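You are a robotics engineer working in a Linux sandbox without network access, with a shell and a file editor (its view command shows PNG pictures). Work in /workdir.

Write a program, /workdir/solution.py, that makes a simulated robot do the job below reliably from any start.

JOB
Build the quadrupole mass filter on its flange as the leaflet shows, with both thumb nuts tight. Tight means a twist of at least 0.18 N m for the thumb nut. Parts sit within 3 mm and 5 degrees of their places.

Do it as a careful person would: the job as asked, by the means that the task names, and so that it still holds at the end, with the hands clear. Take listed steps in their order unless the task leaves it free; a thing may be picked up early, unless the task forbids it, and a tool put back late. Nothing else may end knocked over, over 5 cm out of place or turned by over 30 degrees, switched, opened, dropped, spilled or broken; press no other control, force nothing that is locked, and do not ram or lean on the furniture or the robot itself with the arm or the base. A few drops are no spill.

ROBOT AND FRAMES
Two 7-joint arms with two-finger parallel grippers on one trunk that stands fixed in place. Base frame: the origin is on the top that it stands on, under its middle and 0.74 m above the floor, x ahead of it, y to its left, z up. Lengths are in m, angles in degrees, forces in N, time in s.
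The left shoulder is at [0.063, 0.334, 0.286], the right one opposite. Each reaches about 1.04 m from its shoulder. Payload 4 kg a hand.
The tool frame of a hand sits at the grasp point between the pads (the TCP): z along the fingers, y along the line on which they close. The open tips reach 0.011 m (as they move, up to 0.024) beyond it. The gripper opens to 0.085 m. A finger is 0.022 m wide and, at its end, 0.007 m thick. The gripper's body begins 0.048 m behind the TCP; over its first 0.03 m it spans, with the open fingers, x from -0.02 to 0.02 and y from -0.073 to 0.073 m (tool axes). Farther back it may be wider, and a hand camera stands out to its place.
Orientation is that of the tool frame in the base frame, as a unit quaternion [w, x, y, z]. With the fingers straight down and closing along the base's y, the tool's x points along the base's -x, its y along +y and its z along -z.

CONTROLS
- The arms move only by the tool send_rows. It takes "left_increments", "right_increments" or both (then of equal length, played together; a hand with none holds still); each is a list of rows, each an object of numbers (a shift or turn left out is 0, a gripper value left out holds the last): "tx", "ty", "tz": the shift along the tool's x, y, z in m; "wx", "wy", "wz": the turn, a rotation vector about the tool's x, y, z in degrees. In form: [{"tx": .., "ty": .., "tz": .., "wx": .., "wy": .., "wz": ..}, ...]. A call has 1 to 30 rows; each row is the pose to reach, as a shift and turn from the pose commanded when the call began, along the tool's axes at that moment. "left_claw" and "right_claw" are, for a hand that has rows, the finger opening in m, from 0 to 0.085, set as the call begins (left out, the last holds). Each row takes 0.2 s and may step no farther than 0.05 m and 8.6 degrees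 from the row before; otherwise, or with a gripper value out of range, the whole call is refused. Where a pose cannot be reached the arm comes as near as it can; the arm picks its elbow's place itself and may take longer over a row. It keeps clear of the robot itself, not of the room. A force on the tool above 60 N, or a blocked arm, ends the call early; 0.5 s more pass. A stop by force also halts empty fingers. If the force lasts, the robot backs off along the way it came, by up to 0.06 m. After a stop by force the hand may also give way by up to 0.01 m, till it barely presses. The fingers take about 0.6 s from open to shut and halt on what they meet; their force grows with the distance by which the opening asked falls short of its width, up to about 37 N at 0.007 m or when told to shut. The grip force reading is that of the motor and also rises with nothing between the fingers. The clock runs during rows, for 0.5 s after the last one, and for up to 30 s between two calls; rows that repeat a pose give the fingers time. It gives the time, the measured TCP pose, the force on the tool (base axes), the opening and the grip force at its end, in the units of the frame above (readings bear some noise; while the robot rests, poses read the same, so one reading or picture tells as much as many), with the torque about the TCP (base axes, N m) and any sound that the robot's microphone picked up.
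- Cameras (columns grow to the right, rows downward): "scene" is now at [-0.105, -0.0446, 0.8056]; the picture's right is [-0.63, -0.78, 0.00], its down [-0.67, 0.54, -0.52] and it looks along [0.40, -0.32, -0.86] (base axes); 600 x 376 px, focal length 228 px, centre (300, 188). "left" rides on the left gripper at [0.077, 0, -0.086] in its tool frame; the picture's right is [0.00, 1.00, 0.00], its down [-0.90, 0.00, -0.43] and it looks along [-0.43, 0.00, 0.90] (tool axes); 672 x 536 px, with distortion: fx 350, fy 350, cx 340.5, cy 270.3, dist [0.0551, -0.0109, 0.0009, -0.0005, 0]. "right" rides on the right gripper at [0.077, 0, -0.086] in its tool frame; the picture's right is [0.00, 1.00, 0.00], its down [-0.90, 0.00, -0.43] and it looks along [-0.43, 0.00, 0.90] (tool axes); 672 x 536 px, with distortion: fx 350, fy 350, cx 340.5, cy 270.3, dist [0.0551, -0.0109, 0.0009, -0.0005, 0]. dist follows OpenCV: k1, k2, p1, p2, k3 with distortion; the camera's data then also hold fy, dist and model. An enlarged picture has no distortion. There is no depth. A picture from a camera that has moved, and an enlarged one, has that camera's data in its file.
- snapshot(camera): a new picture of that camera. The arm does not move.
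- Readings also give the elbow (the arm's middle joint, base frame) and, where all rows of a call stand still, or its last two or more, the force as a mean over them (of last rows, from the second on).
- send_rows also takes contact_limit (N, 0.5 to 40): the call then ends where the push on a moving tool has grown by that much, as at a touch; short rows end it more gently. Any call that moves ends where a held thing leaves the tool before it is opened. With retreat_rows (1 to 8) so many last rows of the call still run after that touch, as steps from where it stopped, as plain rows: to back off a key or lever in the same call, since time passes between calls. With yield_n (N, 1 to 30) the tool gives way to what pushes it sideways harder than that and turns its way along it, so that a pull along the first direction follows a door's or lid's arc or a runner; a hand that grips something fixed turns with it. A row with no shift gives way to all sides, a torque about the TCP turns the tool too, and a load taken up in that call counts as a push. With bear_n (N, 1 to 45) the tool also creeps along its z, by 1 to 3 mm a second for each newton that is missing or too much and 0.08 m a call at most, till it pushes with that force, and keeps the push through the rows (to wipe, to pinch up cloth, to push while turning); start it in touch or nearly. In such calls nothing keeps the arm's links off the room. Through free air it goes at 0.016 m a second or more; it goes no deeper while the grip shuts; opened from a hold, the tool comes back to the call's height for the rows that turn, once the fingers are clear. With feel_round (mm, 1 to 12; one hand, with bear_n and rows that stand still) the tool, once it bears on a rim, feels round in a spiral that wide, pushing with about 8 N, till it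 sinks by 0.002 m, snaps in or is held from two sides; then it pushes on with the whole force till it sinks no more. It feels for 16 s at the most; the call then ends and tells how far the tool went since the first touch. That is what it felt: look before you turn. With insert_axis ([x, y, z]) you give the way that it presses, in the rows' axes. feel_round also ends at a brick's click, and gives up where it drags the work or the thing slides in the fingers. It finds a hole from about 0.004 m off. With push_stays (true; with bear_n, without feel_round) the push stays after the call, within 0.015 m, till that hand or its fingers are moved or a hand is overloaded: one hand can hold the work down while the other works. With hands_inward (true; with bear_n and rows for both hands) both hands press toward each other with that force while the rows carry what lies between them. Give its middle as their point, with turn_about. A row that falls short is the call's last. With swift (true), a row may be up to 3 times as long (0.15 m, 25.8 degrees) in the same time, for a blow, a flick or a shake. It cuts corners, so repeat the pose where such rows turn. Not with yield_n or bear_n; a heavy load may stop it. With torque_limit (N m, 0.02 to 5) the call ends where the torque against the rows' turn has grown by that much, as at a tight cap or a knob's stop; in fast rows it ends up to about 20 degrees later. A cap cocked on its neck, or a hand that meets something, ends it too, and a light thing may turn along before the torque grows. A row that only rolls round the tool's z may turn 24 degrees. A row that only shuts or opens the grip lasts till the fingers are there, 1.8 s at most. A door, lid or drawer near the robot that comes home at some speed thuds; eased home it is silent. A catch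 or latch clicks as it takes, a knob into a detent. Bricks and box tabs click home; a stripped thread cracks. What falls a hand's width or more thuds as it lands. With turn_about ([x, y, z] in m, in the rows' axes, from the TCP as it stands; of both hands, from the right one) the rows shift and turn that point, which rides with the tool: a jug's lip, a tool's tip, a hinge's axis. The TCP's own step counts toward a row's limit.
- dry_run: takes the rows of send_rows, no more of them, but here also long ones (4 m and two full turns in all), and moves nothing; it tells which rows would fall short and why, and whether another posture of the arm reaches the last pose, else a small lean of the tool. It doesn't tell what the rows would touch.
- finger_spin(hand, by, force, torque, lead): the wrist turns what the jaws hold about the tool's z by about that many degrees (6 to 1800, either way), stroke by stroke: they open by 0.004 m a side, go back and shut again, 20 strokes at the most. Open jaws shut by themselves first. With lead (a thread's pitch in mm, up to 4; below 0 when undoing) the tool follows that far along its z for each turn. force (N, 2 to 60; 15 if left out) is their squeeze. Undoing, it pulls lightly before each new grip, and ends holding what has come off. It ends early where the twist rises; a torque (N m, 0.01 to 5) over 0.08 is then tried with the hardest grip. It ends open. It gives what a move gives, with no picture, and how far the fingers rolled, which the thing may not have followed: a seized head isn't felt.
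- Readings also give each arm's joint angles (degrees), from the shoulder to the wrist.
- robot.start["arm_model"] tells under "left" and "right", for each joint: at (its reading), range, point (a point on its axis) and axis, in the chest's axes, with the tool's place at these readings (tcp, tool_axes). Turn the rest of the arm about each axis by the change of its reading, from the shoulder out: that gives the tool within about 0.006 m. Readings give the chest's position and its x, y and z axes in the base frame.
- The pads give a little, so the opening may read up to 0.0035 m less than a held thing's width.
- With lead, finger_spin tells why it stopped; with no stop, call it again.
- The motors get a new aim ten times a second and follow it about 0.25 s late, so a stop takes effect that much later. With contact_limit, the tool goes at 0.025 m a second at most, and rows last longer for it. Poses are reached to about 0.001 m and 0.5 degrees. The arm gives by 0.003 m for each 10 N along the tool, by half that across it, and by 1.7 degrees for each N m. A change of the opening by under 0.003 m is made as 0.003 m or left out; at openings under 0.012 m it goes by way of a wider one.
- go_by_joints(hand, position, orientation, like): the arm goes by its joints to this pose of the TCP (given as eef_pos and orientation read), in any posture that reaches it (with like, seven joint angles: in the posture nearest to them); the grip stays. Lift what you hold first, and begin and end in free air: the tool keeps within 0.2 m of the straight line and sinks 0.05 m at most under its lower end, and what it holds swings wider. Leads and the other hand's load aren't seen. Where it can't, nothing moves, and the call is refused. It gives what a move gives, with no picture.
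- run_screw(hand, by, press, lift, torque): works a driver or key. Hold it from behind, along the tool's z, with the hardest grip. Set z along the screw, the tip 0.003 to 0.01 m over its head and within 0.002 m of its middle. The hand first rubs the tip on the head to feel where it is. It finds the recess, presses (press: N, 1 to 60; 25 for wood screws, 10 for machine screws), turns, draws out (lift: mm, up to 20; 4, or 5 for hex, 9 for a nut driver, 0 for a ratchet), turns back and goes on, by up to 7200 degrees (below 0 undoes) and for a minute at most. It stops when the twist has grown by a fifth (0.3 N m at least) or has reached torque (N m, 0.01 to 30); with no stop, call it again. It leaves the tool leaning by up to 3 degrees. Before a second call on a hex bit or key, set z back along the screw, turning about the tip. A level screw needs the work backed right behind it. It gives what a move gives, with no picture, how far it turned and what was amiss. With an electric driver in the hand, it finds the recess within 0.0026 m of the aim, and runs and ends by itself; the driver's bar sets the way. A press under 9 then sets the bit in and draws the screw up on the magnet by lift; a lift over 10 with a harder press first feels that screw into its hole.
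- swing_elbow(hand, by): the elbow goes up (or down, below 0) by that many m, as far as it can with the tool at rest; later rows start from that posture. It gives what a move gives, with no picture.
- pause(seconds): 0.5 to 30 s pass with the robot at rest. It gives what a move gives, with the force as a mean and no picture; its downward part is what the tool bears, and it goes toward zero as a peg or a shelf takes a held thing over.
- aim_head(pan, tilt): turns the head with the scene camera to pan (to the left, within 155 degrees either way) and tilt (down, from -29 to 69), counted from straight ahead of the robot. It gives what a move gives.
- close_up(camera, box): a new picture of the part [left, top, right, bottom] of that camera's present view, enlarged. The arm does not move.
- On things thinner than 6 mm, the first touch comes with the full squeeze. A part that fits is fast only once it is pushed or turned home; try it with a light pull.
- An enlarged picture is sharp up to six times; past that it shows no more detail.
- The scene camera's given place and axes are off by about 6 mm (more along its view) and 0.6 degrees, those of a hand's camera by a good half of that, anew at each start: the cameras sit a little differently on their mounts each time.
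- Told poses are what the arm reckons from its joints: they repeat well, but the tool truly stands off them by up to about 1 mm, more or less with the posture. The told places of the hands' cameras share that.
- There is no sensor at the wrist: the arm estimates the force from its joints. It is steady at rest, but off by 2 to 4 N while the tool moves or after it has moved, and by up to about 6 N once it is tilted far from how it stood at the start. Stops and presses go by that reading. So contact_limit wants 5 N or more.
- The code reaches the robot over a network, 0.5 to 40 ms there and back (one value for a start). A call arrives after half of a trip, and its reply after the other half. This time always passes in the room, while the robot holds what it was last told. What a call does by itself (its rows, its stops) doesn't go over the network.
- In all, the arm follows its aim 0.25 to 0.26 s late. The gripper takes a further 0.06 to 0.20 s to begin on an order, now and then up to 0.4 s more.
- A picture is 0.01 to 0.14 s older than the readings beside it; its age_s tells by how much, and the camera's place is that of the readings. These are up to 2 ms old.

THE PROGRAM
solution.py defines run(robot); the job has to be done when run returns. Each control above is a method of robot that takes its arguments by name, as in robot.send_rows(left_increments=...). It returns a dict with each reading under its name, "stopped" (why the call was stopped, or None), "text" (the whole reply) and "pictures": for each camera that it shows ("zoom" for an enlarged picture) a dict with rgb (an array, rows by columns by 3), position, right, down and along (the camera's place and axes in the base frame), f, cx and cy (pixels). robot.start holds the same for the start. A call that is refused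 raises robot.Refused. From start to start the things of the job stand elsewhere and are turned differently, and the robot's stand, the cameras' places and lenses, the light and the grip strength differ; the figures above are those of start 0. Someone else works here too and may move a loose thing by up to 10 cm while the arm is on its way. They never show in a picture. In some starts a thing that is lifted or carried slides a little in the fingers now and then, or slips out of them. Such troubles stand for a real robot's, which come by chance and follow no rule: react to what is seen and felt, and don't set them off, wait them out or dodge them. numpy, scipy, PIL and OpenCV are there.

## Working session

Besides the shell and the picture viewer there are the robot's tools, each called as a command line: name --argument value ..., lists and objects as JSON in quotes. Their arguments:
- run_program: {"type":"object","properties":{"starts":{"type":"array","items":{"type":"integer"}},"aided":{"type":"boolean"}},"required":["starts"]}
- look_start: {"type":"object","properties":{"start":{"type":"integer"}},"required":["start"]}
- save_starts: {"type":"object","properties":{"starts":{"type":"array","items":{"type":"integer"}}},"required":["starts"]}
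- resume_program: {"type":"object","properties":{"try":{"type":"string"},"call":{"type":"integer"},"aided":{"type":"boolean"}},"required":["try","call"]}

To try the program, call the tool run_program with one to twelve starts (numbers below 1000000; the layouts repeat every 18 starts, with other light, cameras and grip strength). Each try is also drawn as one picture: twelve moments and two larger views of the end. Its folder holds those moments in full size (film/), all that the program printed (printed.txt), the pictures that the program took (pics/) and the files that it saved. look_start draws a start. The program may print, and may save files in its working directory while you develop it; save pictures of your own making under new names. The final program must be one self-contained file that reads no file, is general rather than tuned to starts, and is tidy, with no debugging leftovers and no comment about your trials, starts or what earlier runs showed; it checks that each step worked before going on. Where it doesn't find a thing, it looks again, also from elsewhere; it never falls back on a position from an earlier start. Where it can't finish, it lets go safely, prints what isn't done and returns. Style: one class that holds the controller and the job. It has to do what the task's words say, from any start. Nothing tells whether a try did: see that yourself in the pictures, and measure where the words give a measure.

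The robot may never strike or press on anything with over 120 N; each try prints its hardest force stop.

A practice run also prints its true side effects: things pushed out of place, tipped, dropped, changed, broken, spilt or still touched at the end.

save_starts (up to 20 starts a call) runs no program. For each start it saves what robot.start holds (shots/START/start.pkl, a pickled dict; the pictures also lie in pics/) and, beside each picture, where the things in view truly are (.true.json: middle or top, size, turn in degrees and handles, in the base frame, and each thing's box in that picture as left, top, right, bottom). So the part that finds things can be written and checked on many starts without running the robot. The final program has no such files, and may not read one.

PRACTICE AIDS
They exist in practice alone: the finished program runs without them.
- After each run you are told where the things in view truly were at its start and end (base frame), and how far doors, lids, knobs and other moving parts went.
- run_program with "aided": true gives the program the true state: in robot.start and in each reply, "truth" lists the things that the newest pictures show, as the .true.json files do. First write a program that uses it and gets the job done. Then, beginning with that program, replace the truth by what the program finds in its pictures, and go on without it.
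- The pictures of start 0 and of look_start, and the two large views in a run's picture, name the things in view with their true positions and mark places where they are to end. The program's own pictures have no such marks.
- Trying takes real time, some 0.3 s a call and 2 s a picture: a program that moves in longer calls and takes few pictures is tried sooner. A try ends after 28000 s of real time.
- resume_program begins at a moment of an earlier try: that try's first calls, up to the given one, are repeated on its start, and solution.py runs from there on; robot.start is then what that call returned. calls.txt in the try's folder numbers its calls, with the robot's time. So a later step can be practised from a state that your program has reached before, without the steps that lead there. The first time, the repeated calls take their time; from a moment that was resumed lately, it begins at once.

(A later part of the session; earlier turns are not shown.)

```bash
cd /workdir; ls; ls dev; wc -l dev/p*.py; cat dev/build.sh; cat dev/p0_head.py dev/p0_init.py dev/p1_vision.py
```

```text
dev
pics
runs
shots
solution.py
start0
view
build.sh
cal1.py
chaos.py
dump.sh
ed.py
geo1.py
he_left.npy
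he_right.npy
layouts.py
lib.py
lib2.py
mont.py
mounts.pkl
o1.py
o2.py
o3.py
off.py
p0_head.py
p0_init.py
p1_vision.py
p2_motion.py
p3_look.py
p4_hand.py
p5_job.py
rect.py
see.py
story.py
t.py
tab.py
tail.py
v.py
x0.py
x1.py
  283 dev/p0_head.py
   22 dev/p0_init.py
  229 dev/p1_vision.py
  155 dev/p2_motion.py
  413 dev/p3_look.py
  312 dev/p4_hand.py
  160 dev/p5_job.py
 1574 total
#!/bin/sh
cd /workdir
cat dev/p0_head.py dev/p0_init.py dev/p1_*.py dev/p2_*.py dev/p3_*.py dev/p4_*.py dev/p5_*.py > solution.py
[ "$1" = final ] || cat dev/tail.py >> solution.py
[ -n "$2" ] && cat "$2" >> solution.py
python3 -m py_compile solution.py && wc -l solution.py; rm -rf __pycache__
"""Builds the quadrupole mass filter on its flange, as its leaflet shows.

Every thing is found by fitting a model of its edges to the pictures. Poses are 4 x 4 matrices in the
base frame. A thing's own frame lies in the middle of its underside, z up, x along its length.
"""
from contextlib import suppress
from heapq import heappop, heappush
from itertools import count, islice, product
from types import SimpleNamespace

import cv2
import numpy as np
from numpy.linalg import inv, norm
from scipy.linalg import block_diag
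from scipy.optimize import least_squares
from scipy.spatial.transform import Rotation

MM = 0.001
UP = np.array([0.0, 0.0, 1.0])
SHOULDER = {"left": np.array([0.063, 0.334, 0.286]), "right": np.array([0.063, -0.334, 0.286])}
OTHER = {"left": "right", "right": "left"}
UPPER_ARM, FOREARM, HAND_LENGTH = 0.421, 0.314, 0.310


def turn(axis, degrees):
    return Rotation.from_euler(axis, degrees, degrees=True).as_matrix()


def rotation(vector):
    return Rotation.from_rotvec(vector).as_matrix()


def rotation_vector(axes):
    return Rotation.from_matrix(axes).as_rotvec()


def frame(place=(0, 0, 0), axes=np.eye(3)):
    pose = np.eye(4)
    pose[:3, :3], pose[:3, 3] = axes, place
    return pose


def shifted(pose, by):
    return frame(pose[:3, 3] + by, pose[:3, :3])


def carry(pose, points):
    return np.asarray(points) @ pose[:3, :3].T + pose[:3, 3]


def distance(a, b):
    return norm(a[:3, 3] - b[:3, 3])


def alike(a, b, within):
    """Whether two poses lie so near each other, and are turned by less than 4 degrees."""
    return distance(a, b) < within and norm(rotation_vector(a[:3, :3].T @ b[:3, :3])) < np.radians(4)


def unit(vectors):
    return vectors / np.maximum(norm(vectors, axis=-1, keepdims=True), 1e-12)


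def azimuth(vector):
    return np.degrees(np.arctan2(vector[1], vector[0]))


def angle(a, b):
    return np.degrees(np.arccos(np.clip(unit(a) @ unit(b), -1, 1)))


def wrap(degrees):
    return (degrees + 180) % 360 - 180


def swing(a, b):
    """The shortest turn from one direction to another, as a rotation vector."""
    return unit(np.cross(a, b)) * np.radians(angle(a, b))


def down(yaw, lean=0):
    """Tool axes with the fingers down and the wrist leaning toward the yaw."""
    return turn("z", yaw) @ turn("y", lean) @ np.diag([-1.0, 1.0, -1.0])


def fingertip(opening):
    """How far the fingers reach beyond the TCP."""
    return np.sqrt(0.05715 ** 2 - (opening / 2 - 0.0052) ** 2) - 0.0328


# An edge model has one row for each sample, in mm: point, direction, the normals of the two faces
# that meet there, and the radius by which the edge is rounded.
def samples(points, direction, face_a, face_b, radius=0.0):
    columns = [np.broadcast_to(np.asarray(c, float), np.shape(points)) for c in (points, direction, face_a, face_b)]
    return np.column_stack(columns + [np.full(len(points), radius)])


def circle(radius, z, x=0, y=0, up=1, outer=False, rounding=0.0):
    a = np.linspace(0, 2 * np.pi, int(np.clip(4 * radius, 14, 64)), endpoint=False)
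    out = np.column_stack([np.cos(a), np.sin(a), 0 * a])
    return samples(out * radius + (x, y, z), np.cross(UP, out), up * UP, out if outer else up * UP, rounding)


def line(a, b, face_a, face_b, radius=0.0):
    a, b = np.array(a, float), np.array(b, float)
    number = int(np.clip(norm(b - a) / 2.5, 2, 28))
    return samples(a + np.outer((np.arange(number) + 0.5) / number, b - a), unit(b - a), face_a, face_b, radius)


def shaft(radius, low, high, x=0):
    return np.vstack([line((x, 0, low), (x, 0, high), 0, 0, side * radius) for side in (-1, 1)])


def block(length, width, low, high, x=0, y=0):
    rows = []
    for sign, (z, up) in product((-1, 1), ((low, -UP), (high, UP))):
        across, along = y + sign * width / 2, x + sign * length / 2
        rows.append(line((x - length / 2, across, z), (x + length / 2, across, z), up, (0, sign, 0)))
        rows.append(line((along, y - width / 2, z), (along, y + width / 2, z), up, (sign, 0, 0)))
    return np.vstack(rows)


def plate(height, centre_face=None, rod_faces=()):
    rows = [block(92, 40, 0, height), circle(2.5, 0, up=-1)]
    rows.append(circle(2.5, height) if centre_face is None else centre_face)
    for up in (-1, 1):
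        rows += [circle(3.6, height * (up > 0), x, up=up) for x in (-34, 34)]
        rows += [circle(6.35, height * (up > 0), x, y, up) for x, y in product((-8, 8), repeat=2) if up in rod_faces]
    return np.vstack(rows)


def tube(height):
    ends = [circle(r, height * (up > 0), up=up) for up in (-1, 1) for r in (4.0, 6.6)]
    rims = [circle(6.6, z, up=up, outer=True, rounding=0.4) for z, up in ((0.4, -1), (height - 0.4, 1))]
    return np.vstack(ends + rims + [shaft(7, 1, height - 1)])


BOLT_HOLES = [(52 * np.cos(a), 52 * np.sin(a)) for a in np.radians(np.arange(22.5, 360, 45))]
PANEL = [(-210, -96, 0), (210, -96, 0), (210, 57, 265), (-210, 57, 265)]
EDGES = {
    "flange": np.vstack([circle(3.15, 16, x, y) for x, y in BOLT_HOLES] + [circle(59, 16)]),
    "studs": np.vstack([shaft(3, 30, 150, x) for x in (-34, 34)] + [circle(2, 153, x) for x in (-34, 34)]),
    "leaflet": np.vstack([line(a, b, UP, UP) for a, b in zip(PANEL, PANEL[1:] + PANEL[:1])]),
    "pole board": np.vstack([block(184, 152, 0, 8), block(160, 24, 8, 38, y=56)]),
    "lens board": np.vstack([block(224, 140, 0, 8)] + [block(6, 34, 8, 16, x) for x in (-82, -38, 38, 82)]),
    "entrance lens": plate(3),
    "white collar": plate(16, rod_faces=(1,)),
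    "pink collar": plate(12, rod_faces=(-1, 1)),
    "exit lens": plate(3, np.vstack([circle(8, 7, outer=True), circle(4, 7)])),
    "sleeve": tube(64),
    "spacer": tube(15),
    "rod": np.vstack([shaft(6, 3, 97), circle(4, 0, up=-1), circle(4, 100),
                      circle(6, 2.4, up=-1, outer=True, rounding=0.01), circle(6, 97.6, outer=True, rounding=0.01)]),
    "rod outline": np.vstack([shaft(6, 3, 97)] + [circle(4, z, up=up, outer=True, rounding=0.01)
                                                  for z, up in ((0, -1), (100, 1))]),
    "nut": np.vstack([circle(12.4, 15, up=-1, outer=True), circle(12.8, 14.2, outer=True, rounding=0.01),
                      circle(12.8, 5, up=-1, outer=True), circle(3.85, 15), shaft(12.8, 5, 14),
                      circle(3.85, 0, up=-1), circle(6.6, 0, up=-1), shaft(7, 0, 5)]),
}
FLANGE = np.vstack([EDGES["flange"], EDGES["studs"]])


# A solid is a box whose upright edges may be rounded: middle, axes, half sizes and that radius.
def solid(low, high, length=0, width=0, radius=0, x=0, y=0):
    sizes = np.array([length / 2, width / 2, (high - low) / 2, radius])
    return np.r_[x * MM, y * MM, (low + high) / 2 * MM, np.eye(3).ravel(), sizes * MM]


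def placed(solids, pose):
    solids = np.reshape(solids, (-1, 16))
    axes = solids[:, 3:12].reshape(-1, 3, 3) @ pose[:3, :3].T
    return np.column_stack([carry(pose, solids[:, :3]), axes.reshape(-1, 9), solids[:, 12:]])


def box_sizes(solids):
    return solids[..., 12:15] + solids[..., 15:] * (1, 1, 0)


def corners(one):
    return one[:3] + (np.array(list(product((-1, 1), repeat=3))) * box_sizes(one)) @ one[3:12].reshape(3, 3)


def flipped(kind, pose):
    return pose @ frame(PARTS[kind].height * UP, turn("x", 180))


def middle_of(kind, pose):
    return carry(pose, PARTS[kind].height / 2 * UP)


def outline(kind, pose):
    return np.vstack([corners(one) for one in placed(SOLIDS[kind], pose)])


def gaps(poses, own, others):
    """For each pose, how near the solids that ride on it come to each of the others; up to 30 mm."""
    moved = np.array([placed(own, pose) for pose in poses])
    apart = others[:, :3] - moved[:, :, None, :3]
    sizes = norm(box_sizes(own), axis=1)[:, None] + norm(box_sizes(others), axis=1)
    result = np.full(apart.shape[:3], 30 * MM)
    near = np.nonzero(norm(apart, axis=3) - sizes < 30 * MM)
    a, b, apart = moved[near[:2]], others[near[2]], apart[near][:, :, None]
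    axes_a, axes_b = a[:, 3:12].reshape(-1, 3, 3), b[:, 3:12].reshape(-1, 3, 3)
    nearest = np.clip((axes_a @ apart)[..., 0], -box_sizes(a), box_sizes(a))
    radial = (apart[..., 0] - np.einsum("ki,kij->kj", nearest, axes_a))[:, None]
    radial = radial @ axes_b[:, :2].transpose(0, 2, 1) @ axes_b[:, :2]
    crossed = np.cross(axes_a[:, :, None], axes_b[:, None]).reshape(-1, 9, 3)
    ways = unit(np.hstack([axes_a, axes_b, crossed, radial]) + 1e-9)
    gap = np.abs(ways @ apart)[..., 0]
    for one, axes in ((a, axes_a), (b, axes_b)):
        local = np.abs(ways @ axes.transpose(0, 2, 1))
        gap -= (local @ one[:, 12:15, None])[..., 0] + norm(local[..., :2], axis=2) * one[:, 15:]
    result[near] = np.minimum(gap.max(1), 30 * MM)
    return result.min(1)


def hand_solids(width, opening):
    """The space that a hand takes while its fingers move between two openings; the fingers come first."""
    tip, inner, outer = fingertip(width) / MM, width / 2 / MM, opening / 2 / MM
    links = ((tip - 38, tip, 22, 7.5), (tip - 55, tip - 20, 28, 20), (-80, tip - 38, 40, 32))
    fingers = [solid(low, high, length, outer + thick - inner, y=side * (outer + thick + inner) / 2)
               for (low, high, length, thick), side in product(links, (-1, 1))]
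    return np.array(fingers + [solid(-80, -48, 40, 80), solid(-350, -80, radius=46), solid(-130, -80, 80, 50, x=62)])


NOTHING = np.zeros((0, 16))
TABLE = solid(-100, 0, 4000, 4000)
SOLIDS = {
    "flange": [solid(0, 16, radius=59)] + [solid(16, high, radius=radius, x=x)
                                           for x in (-34, 34) for high, radius in ((24, 7), (153, 3))],
    "leaflet": placed(solid(0, 320, 440, 30), frame((0, -0.09, 0), turn("x", -30))),
    "pole board": [solid(0, 8, 184, 152), solid(8, 38, 160, 24, y=56)] + [solid(8, 20, radius=3, x=x)
                                                                          for x in (-66, -22, 22, 66)],
    "lens board": [solid(0, 8, 224, 140)] + [solid(8, 16, 6, 124, x=x) for x in (-82, -38, 38, 82)],
    "entrance lens": [solid(0, 3, 92, 40)],
    "white collar": [solid(0, 16, 92, 40)],
    "pink collar": [solid(0, 12, 92, 40)],
    "exit lens": [solid(0, 3, 92, 40), solid(3, 7, radius=8)],
    "sleeve": [solid(0, 64, radius=7)],
    "spacer": [solid(0, 15, radius=7)],
    "rod": [solid(0, 100, radius=6)],
    "nut": [solid(0, 15, radius=12.8)],
}


def part(board, height, width, either_way, depths, red_green, red_blue, brightness=(0, 9)):
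    """A part's measures, how deep the fingers may take it, and the ranges of its colour's log ratios."""
    return SimpleNamespace(board=board, height=height * MM, width=width * MM, depths=np.array(depths) * MM,
                           round=width < 40, long=height > 40, either_way=either_way,
                           colour=np.array([red_green, red_blue, brightness]))


PARTS = {
    "entrance lens": part("lens board", 3, 40, True, (7, 4.5, 2.3, 0), (-0.12, 0.1), (-0.35, 0.22)),
    "white collar": part("lens board", 16, 40, False, (11, 8, 5), (-0.1, 0.09), (-0.2, 0.22), (0.85, 9)),
    "pink collar": part("lens board", 12, 40, True, (10, 7, 4.5), (0.08, 0.4), (0.03, 0.5)),
    "exit lens": part("lens board", 3, 40, False, (7, 4.5, 2.3, 0, -2), (-0.05, 0.5), (0.45, 3)),
    "sleeve": part("pole board", 64, 14, True, (14, 20, 28, 3), (-0.15, 0.09), (-0.35, 0.2)),
    "spacer": part("pole board", 15, 14, True, (11, 8), (0.02, 0.26), (0.18, 0.65)),
    "rod": part("pole board", 100, 12, True, (9, 13, 21, 32, 44, 3), (-0.05, 0.5), (0.6, 3)),
    "nut": part("pole board", 15, 25, False, (10, 7.5, 5), (-0.25, 0.2), (-0.4, 0.25), (0, 0.56)),
}


def step(kind, x, y, z, latest, entry=153):
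    """Where a part sits on the flange, the height from which it may be let go, and where it first meets a guide."""
    return SimpleNamespace(kind=kind, seat=np.array([x, y, z]) * MM, latest=latest * MM, entry=entry * MM)


STEPS = [
    step("entrance lens", 0, 0, 24, 68),
    step("white collar", 0, 0, 27, 71),
    *(step("sleeve", x, 0, 43, 79) for x in (-34, 34)),
    step("pink collar", 0, 0, 107, 126),
    *(step("rod", x, y, 31, 67, entry=119) for x, y in ((-8, 8), (8, -8), (8, 8), (-8, -8))),
    *(step("spacer", x, 0, 119, 129) for x in (-34, 34)),
    step("exit lens", 0, 0, 134, 146),
    *(step("nut", x, 0, 137, 143) for x in (-34, 34)),
]
FLANGE_VIEWS = [(90, 22, 60), (-90, 22, -60), (0, 22, 0), (180, 22, 0), (45, 22, 0), (-135, 22, 0)]
STUD_STEP = 135 * MM  # below it the studs are a little thicker
THREAD_START = 143.3 * MM  # a nut slides down to here before it has to be turned
TIGHT = 0.18  # N m


class Builder:
    """Controls the robot and does the job. A setback is raised as a RuntimeError."""

    def __init__(self, robot):
        self.robot, self.now = robot, robot.start
        self.setbacks = RuntimeError, ValueError, cv2.error, robot.Refused
        self.dice = np.random.default_rng(0)
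        self.aim = {hand: self.tool(hand) for hand in SHOULDER}
        self.lenses = {hand: self.prepared(robot.start["pictures"][hand]) for hand in SHOULDER}
        for hand, lens in self.lenses.items():
            lens.pose = inv(self.aim[hand]) @ lens.pose
        self.mounts = {hand: np.eye(4) for hand in SHOULDER}
        self.parked = set()
        self.flange, self.boards, self.leaflet = np.eye(4), {}, NOTHING
        self.leads = {"lens board": [], "pole board": []}  # where the head's camera suggests each board
        self.loose, self.seated, self.held = [], [], None
        self.released = []  # where parts have left the fingers in the present step
        self.missed = []  # poses of the tool in which it has failed to take a part since it last held one
        self.astray = {}  # for kinds of part that have left their board: where one was last known to be

    # ---- Finding things in pictures ----

    @staticmethod
    def project(picture, points):
        local = (points - picture.pose[:3, 3]) @ picture.pose[:3, :3]
        return local[..., :2] / np.maximum(local[..., 2:], 0.01) * picture.f + picture.centre

    @staticmethod
    def margins(picture, at):
        """How far these pixels lie within the part of a picture that can be used."""
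        column, row = np.moveaxis(np.clip(at + 0.5, 0, np.array(picture.margin.shape[::-1]) - 1).astype(int), -1, 0)
        return picture.margin[row, column]

    @staticmethod
    def visible_edges(edges, pose, eye):
        """The points and directions of those edges of a thing that face the eye."""
        points, along, face_a, face_b = edges[:, 0:3] * MM, edges[:, 3:6], edges[:, 6:9], edges[:, 9:12]
        radius = edges[:, 12:] * MM
        sight = carry(inv(pose), eye) - points
        front_a, front_b = np.sum(face_a * sight, 1) >= 0, np.sum(face_b * sight, 1) > 0
        side = unit(np.cross(along, sight))
        side[np.sum(side * (face_a + face_b), 1) < 0] *= -1
        shown = np.where(radius[:, 0] == 0, front_a | front_b, front_a ^ front_b)
        return carry(pose, (points + radius * side)[shown]), along[shown] @ pose[:3, :3].T

    @staticmethod
    def in_sight(points, eye, solids):
        """Which points no solid hides from the eye."""
        axes, sizes = solids[:, 3:12].reshape(-1, 3, 3), box_sizes(solids)[:, None] - 0.3 * MM
        begin = (points - solids[:, None, :3]) @ axes.transpose(0, 2, 1)
        way = (eye - points) @ axes.transpose(0, 2, 1) + 1e-12
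        enter, leave = np.sort([(-sizes - begin) / way, (sizes - begin) / way], axis=0)
        return ~np.any(np.maximum(enter.max(2), 0.003) < np.minimum(leave.min(2), 1), axis=0)

    def uncovered(self, edges, pose, picture, solids):
        return edges[self.in_sight(carry(pose, edges[:, :3] * MM), picture.pose[:3, 3], solids)]

    @staticmethod
    def edge_field(image):
        """For each pixel the edge's direction, at its double angle, with a length of up to 1 for its strength."""
        smooth = cv2.GaussianBlur(image, (0, 0), 1.0)
        gx, gy = cv2.Sobel(smooth, -1, 1, 0, scale=1 / 8), cv2.Sobel(smooth, -1, 0, 1, scale=1 / 8)
        field = np.dstack([np.mean(gx * gx - gy * gy, 2), np.mean(2 * gx * gy, 2)])
        strength = norm(field, axis=2, keepdims=True)
        return field / (strength + 0.02 * np.sqrt(strength) + 1e-5)

    @staticmethod
    def double_angle(directions):
        x, y = np.moveaxis(unit(directions), -1, 0)
        return np.stack([y * y - x * x, -2 * x * y], axis=-1)

    def top_view(self, pictures, middle, reach, pixel):
        """The edge field of the level plane through a point, as seen from straight above."""
        steps = np.arange(-int(reach / pixel), int(reach / pixel) + 1) * pixel
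        places = np.dstack(np.meshgrid(steps, steps, 0.0)) + middle
        field, weight = np.zeros(places.shape[:2] + (2,), np.float32), np.zeros(places.shape[:2])
        for picture in pictures:
            at = self.project(picture, places).astype(np.float32)
            blur = 0.4 * pixel * picture.f / norm(picture.pose[:3, 3] - middle)
            flat = cv2.remap(cv2.GaussianBlur(picture.log, (0, 0), blur), at, None, cv2.INTER_LINEAR,
                             borderMode=cv2.BORDER_REPLICATE)
            margin = self.margins(picture, at)
            better = margin > np.maximum(weight, 3)
            field[better], weight[better] = self.edge_field(flat)[better], margin[better]
        return field, places

    def search(self, pictures, edges, rest, middle, reach, most, level, pixel, yaws, band=4.5 * MM):
        """The likeliest poses of a thing that rests as given, by those of its edges that lie near a level."""
        field, places = self.top_view(pictures, np.r_[middle[:2], level], reach, pixel)
        best, best_yaw = np.zeros(field.shape[:2]), np.zeros(field.shape[:2])
        for yaw in yaws:
            points, along = self.visible_edges(edges, frame(axes=turn("z", yaw)) @ rest, 10 * UP)
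            near = np.abs(points[:, 2] - level) < band
            cells = np.round(points[near, :2] / pixel).astype(int)
            half = np.abs(cells).max()
            kernel = np.zeros((2 * half + 1, 2 * half + 1, 2), np.float32)
            np.add.at(kernel, (cells[:, 1] + half, cells[:, 0] + half), self.double_angle(along[near, :2]) / near.sum())
            score = sum(cv2.filter2D(field[..., i], -1, kernel[..., i], borderType=cv2.BORDER_CONSTANT) for i in (0, 1))
            best_yaw[score > best] = yaw
            best = np.maximum(best, score)
        peaks = np.argwhere((best == cv2.dilate(best, np.ones((7, 7)))) & (best > 0.15))
        peaks = sorted(map(tuple, peaks), key=lambda p: -best[p])[:most]
        return [frame(places[p] * (1, 1, 0), turn("z", best_yaw[p])) @ rest for p in peaks]

    @staticmethod
    def nudged(pose, pivot, by):
        """The pose after a shift and a turn about the pivot."""
        turned = rotation(by[3:])
        return frame(pivot + by[:3] + turned @ (pose[:3, 3] - pivot), turned @ pose[:3, :3])

    def agreement(self, picture, points, wanted, shrink=1):
        """How well the edges of a picture, shrunk by a factor, run as wanted at each set of points."""
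        if shrink not in picture.fields:
            small = cv2.resize(picture.log, None, fx=1 / shrink, fy=1 / shrink, interpolation=cv2.INTER_AREA)
            picture.fields[shrink] = np.pad(self.edge_field(small), ((1, 1), (1, 1), (0, 0)))
        field, at = picture.fields[shrink], ((self.project(picture, points) + 0.5) / shrink + 1).astype(int)
        found = field[at[..., 1].clip(0, field.shape[0] - 1), at[..., 0].clip(0, field.shape[1] - 1)]
        return np.sum(found * wanted, 2).mean(1)

    def rough_fits(self, views, pose, pivot, spread):
        """A few nudges within the spread that lay the model roughly on the edges of each view."""
        probes = []
        for picture, edges in views:
            points, along = self.visible_edges(edges, pose, picture.pose[:3, 3])
            if len(points) < 12:
                return []
            points, along = points[::len(points) // 120 + 1], along[::len(points) // 120 + 1]
            wanted = self.double_angle(self.project(picture, points + along * MM) - self.project(picture, points))
            probes.append((picture, points - pivot, wanted, norm(pivot - picture.pose[:3, 3]) / picture.f))
        nudges, width = np.zeros((1, 6)), 1.0
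        for grain, keep in 2 * [(1.0 * MM, 24)] + 2 * [(0.6 * MM, 12)] + 2 * [(0.35 * MM, 4)]:
            fresh = nudges[self.dice.integers(len(nudges), size=900)] + width * self.dice.normal(size=(900, 6))
            nudges = np.vstack([nudges, fresh])
            moves = nudges @ spread.T
            turns, places = rotation(-moves[:, 3:]), pivot + moves[:, None, :3]
            scores = [self.agreement(picture, arms @ turns + places, wanted, int(max(1, round(grain / pixel))))
                      for picture, arms, wanted, pixel in probes]
            nudges = nudges[np.argsort(0.004 * np.sum(nudges ** 2, 1) - np.mean(scores, 0))[:keep]]
            width *= 0.6
        return nudges

    def edge_offsets(self, picture, edges, pose, reach):
        """For the model's points in view: how far off the nearest clear edge lies, and in which direction."""
        points, along = self.visible_edges(edges, pose, picture.pose[:3, 3])
        at = self.project(picture, points)
        inside = self.margins(picture, at) > 3
        if inside.sum() < 12:
            return None
        points, along, at = points[inside], along[inside], at[inside]
        tangent = unit(self.project(picture, points + along * MM) - at)
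        normal = tangent[:, ::-1] * (1, -1)
        pixel = ((points - picture.pose[:3, 3]) @ picture.pose[:3, 2]) / picture.f
        span = max(reach / pixel.mean(), 1.2)
        steps = np.arange(-int(4 * span) - 1, int(4 * span) + 2) / 2
        probes = (at[:, None] + normal[:, None] * steps[:, None]).astype(np.float32)
        gx, gy = (cv2.remap(g, probes, None, cv2.INTER_LINEAR) for g in picture.gradient)
        across, aslant = (norm(gx * d[:, None, :1] + gy * d[:, None, 1:], axis=2) for d in (normal, tangent))
        before, here, after = across[:, :-2], across[:, 1:-1], across[:, 2:]
        peak = (here >= before) & (here > after) & (here > 2 * aslant[:, 1:-1]) & (here > picture.grain)
        merit = peak * here / (here + 3 * picture.grain) * np.exp(-0.5 * (steps[1:-1] / span) ** 2)
        pick = np.arange(len(at)), merit.argmax(1)
        bend = np.maximum(2 * here[pick] - before[pick] - after[pick], 1e-9)
        offset = (steps[1:-1][pick[1]] + 0.25 * (after[pick] - before[pick]) / bend) * pixel
        sideways = np.cross(along, unit(points - picture.pose[:3, 3]))
        sideways *= np.sign(np.sum((sideways @ picture.pose[:3, :2]) * normal, 1))[:, None]
        scale = max(reach / 2, 0.6 * pixel.mean())
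        met = (merit[pick] > 0) * np.exp(-0.5 * (offset / (1.5 * scale)) ** 2)
        return SimpleNamespace(points=points, sideways=unit(sideways), offset=offset,
                               weight=(merit[pick] > 0) / (scale ** 2 + offset ** 2) / 9,
                               support=met.mean() * min(1.0, inside.mean() / 0.7), clarity=np.mean(met * merit[pick]),
                               evidence=(met - 0.35) @ norm(sideways, axis=1))

    def fit(self, pictures, edges, pose, shift, twist, axes=(np.eye(3), np.eye(3)), pivot=None, screens=NOTHING):
        """Fits a model to pictures, near a pose that may be off by so many mm and degrees along the given axes.

        Gives the pose; as support, the least share of the model's edges that a picture shows there; and as evidence,
        how far those that show outweigh those that do not. Edges behind the screens are left out. Each further
        camera may stand a little off its told place.
        """
        views = [(picture, self.uncovered(edges, pose, picture, screens)) for picture in pictures]
        best = SimpleNamespace(pose=pose, support=0.0, merit=-1.0, evidence=0.0)
        if min(len(shown) for _, shown in views) < 20:
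            return best
        pivot = carry(pose, views[0][1][:, :3].mean(0) * MM) if pivot is None else pivot
        spread = block_diag(*axes) * np.r_[np.multiply(shift, MM), np.radians(twist)]
        spreads = [np.hstack([spread, np.kron(which[1:], 0.6 * MM * np.eye(6, 3))]) for which in np.eye(len(views))]
        for nudge in self.rough_fits(views, pose, pivot, spread):
            nudge = np.r_[nudge, np.zeros(3 * len(views) - 3)]
            for reach in np.array([0.9, 0.6, 0.45, 0.3, 0.2, 0.2, 0.2]) * MM:
                seen = [self.edge_offsets(*view, self.nudged(pose, pivot, own @ nudge), reach)
                        for view, own in zip(views, spreads)]
                if not all(seen):
                    break
                stiffness, pull = np.eye(len(nudge)), -nudge
                for one, own in zip(seen, spreads):
                    arms = one.points - pivot - own[:3] @ nudge
                    slope = np.hstack([one.sideways, np.cross(arms, one.sideways)]) @ own
                    stiffness += slope.T * one.weight @ slope
                    pull += slope.T * one.weight @ one.offset
                nudge = nudge + np.linalg.solve(stiffness, pull)
            else:
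                merit = np.mean([one.support + 0.3 * one.clarity for one in seen]) - 0.004 * nudge @ nudge
                if merit > best.merit:
                    best = SimpleNamespace(pose=self.nudged(pose, pivot, spreads[0] @ nudge), merit=merit,
                                           support=min(one.support for one in seen),
                                           evidence=sum(one.evidence for one in seen))
        return best

    @staticmethod
    def with_edges(picture, log):
        """The picture with the edges of an image of its log brightness."""
        smooth = cv2.GaussianBlur(log, (0, 0), 1.0)
        gradient = [cv2.Sobel(smooth, -1, *order, scale=1 / 8) for order in ((1, 0), (0, 1))]
        grain = max(0.004, 2.5 * float(np.median(norm(gradient[0], axis=2))))
        return SimpleNamespace(**{**vars(picture), "log": log, "gradient": gradient, "grain": grain, "fields": {}})

    def prepared(self, shot, mount=np.eye(4), hidden=()):
        """A picture with what the fits need; hidden lists the solids that block its view."""
        axes = Rotation.from_matrix(np.column_stack([shot["right"], shot["down"], shot["along"]])).as_matrix()
        picture = SimpleNamespace(rgb=shot["rgb"], f=shot["f"], centre=np.array([shot["cx"], shot["cy"]]) - 0.5,
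                                  pose=frame(shot["position"], axes) @ mount, white=np.percentile(shot["rgb"], 70))
        clear = np.pad(np.ones(np.subtract(picture.rgb.shape[:2], 2), np.uint8), 1)
        for one in hidden:
            cv2.fillConvexPoly(clear, cv2.convexHull(self.project(picture, corners(one)).astype(np.int32)), 0)
        picture.margin = cv2.distanceTransform(clear, cv2.DIST_L2, 3)
        return self.with_edges(picture, np.log(np.asarray(picture.rgb, np.float32) + 30))

    def golden(self, picture):
        """The picture with only the outlines of what is golden, without gleams and shadows."""
        gold = cv2.GaussianBlur(picture.log[..., 0] - picture.log[..., 2], (0, 0), 0.7)
        gold = np.clip(gold - np.percentile(gold, 60), 0.1, 0.5)
        gleam = int(4 * MM * picture.f / picture.pose[2, 3]) | 1
        gold = cv2.morphologyEx(gold, cv2.MORPH_CLOSE, np.ones((gleam, gleam)))
        return self.with_edges(picture, np.dstack([gold] * 3))

    @staticmethod
    def solve_mount(sightings, flange):
        """The camera's true place on its mount, and the flange's pose, from several views of the flange."""
        def poses(x):
            return frame(x[:3], rotation(x[3:6])), frame(flange[:3, 3] + x[6:9], rotation(x[9:]) @ flange[:3, :3])

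        def misfit(x):
            mount, pose = poses(x)
            errors = [inv(pose) @ camera @ mount @ seen for camera, seen in sightings]
            rows = [np.r_[e[:3, 3] / (0.3 * MM), rotation_vector(e[:3, :3]) / 0.0007] for e in errors]
            return np.concatenate(rows + [x[:3] / (5 * MM), x[3:6] / 0.01, [pose[2, 3] / MM], x[9:11] / 0.002])

        solved = least_squares(misfit, np.zeros(12), x_scale=MM, loss="soft_l1", f_scale=2)
        return *poses(solved.x), np.abs(solved.fun[:6 * len(sightings)]).max()
```

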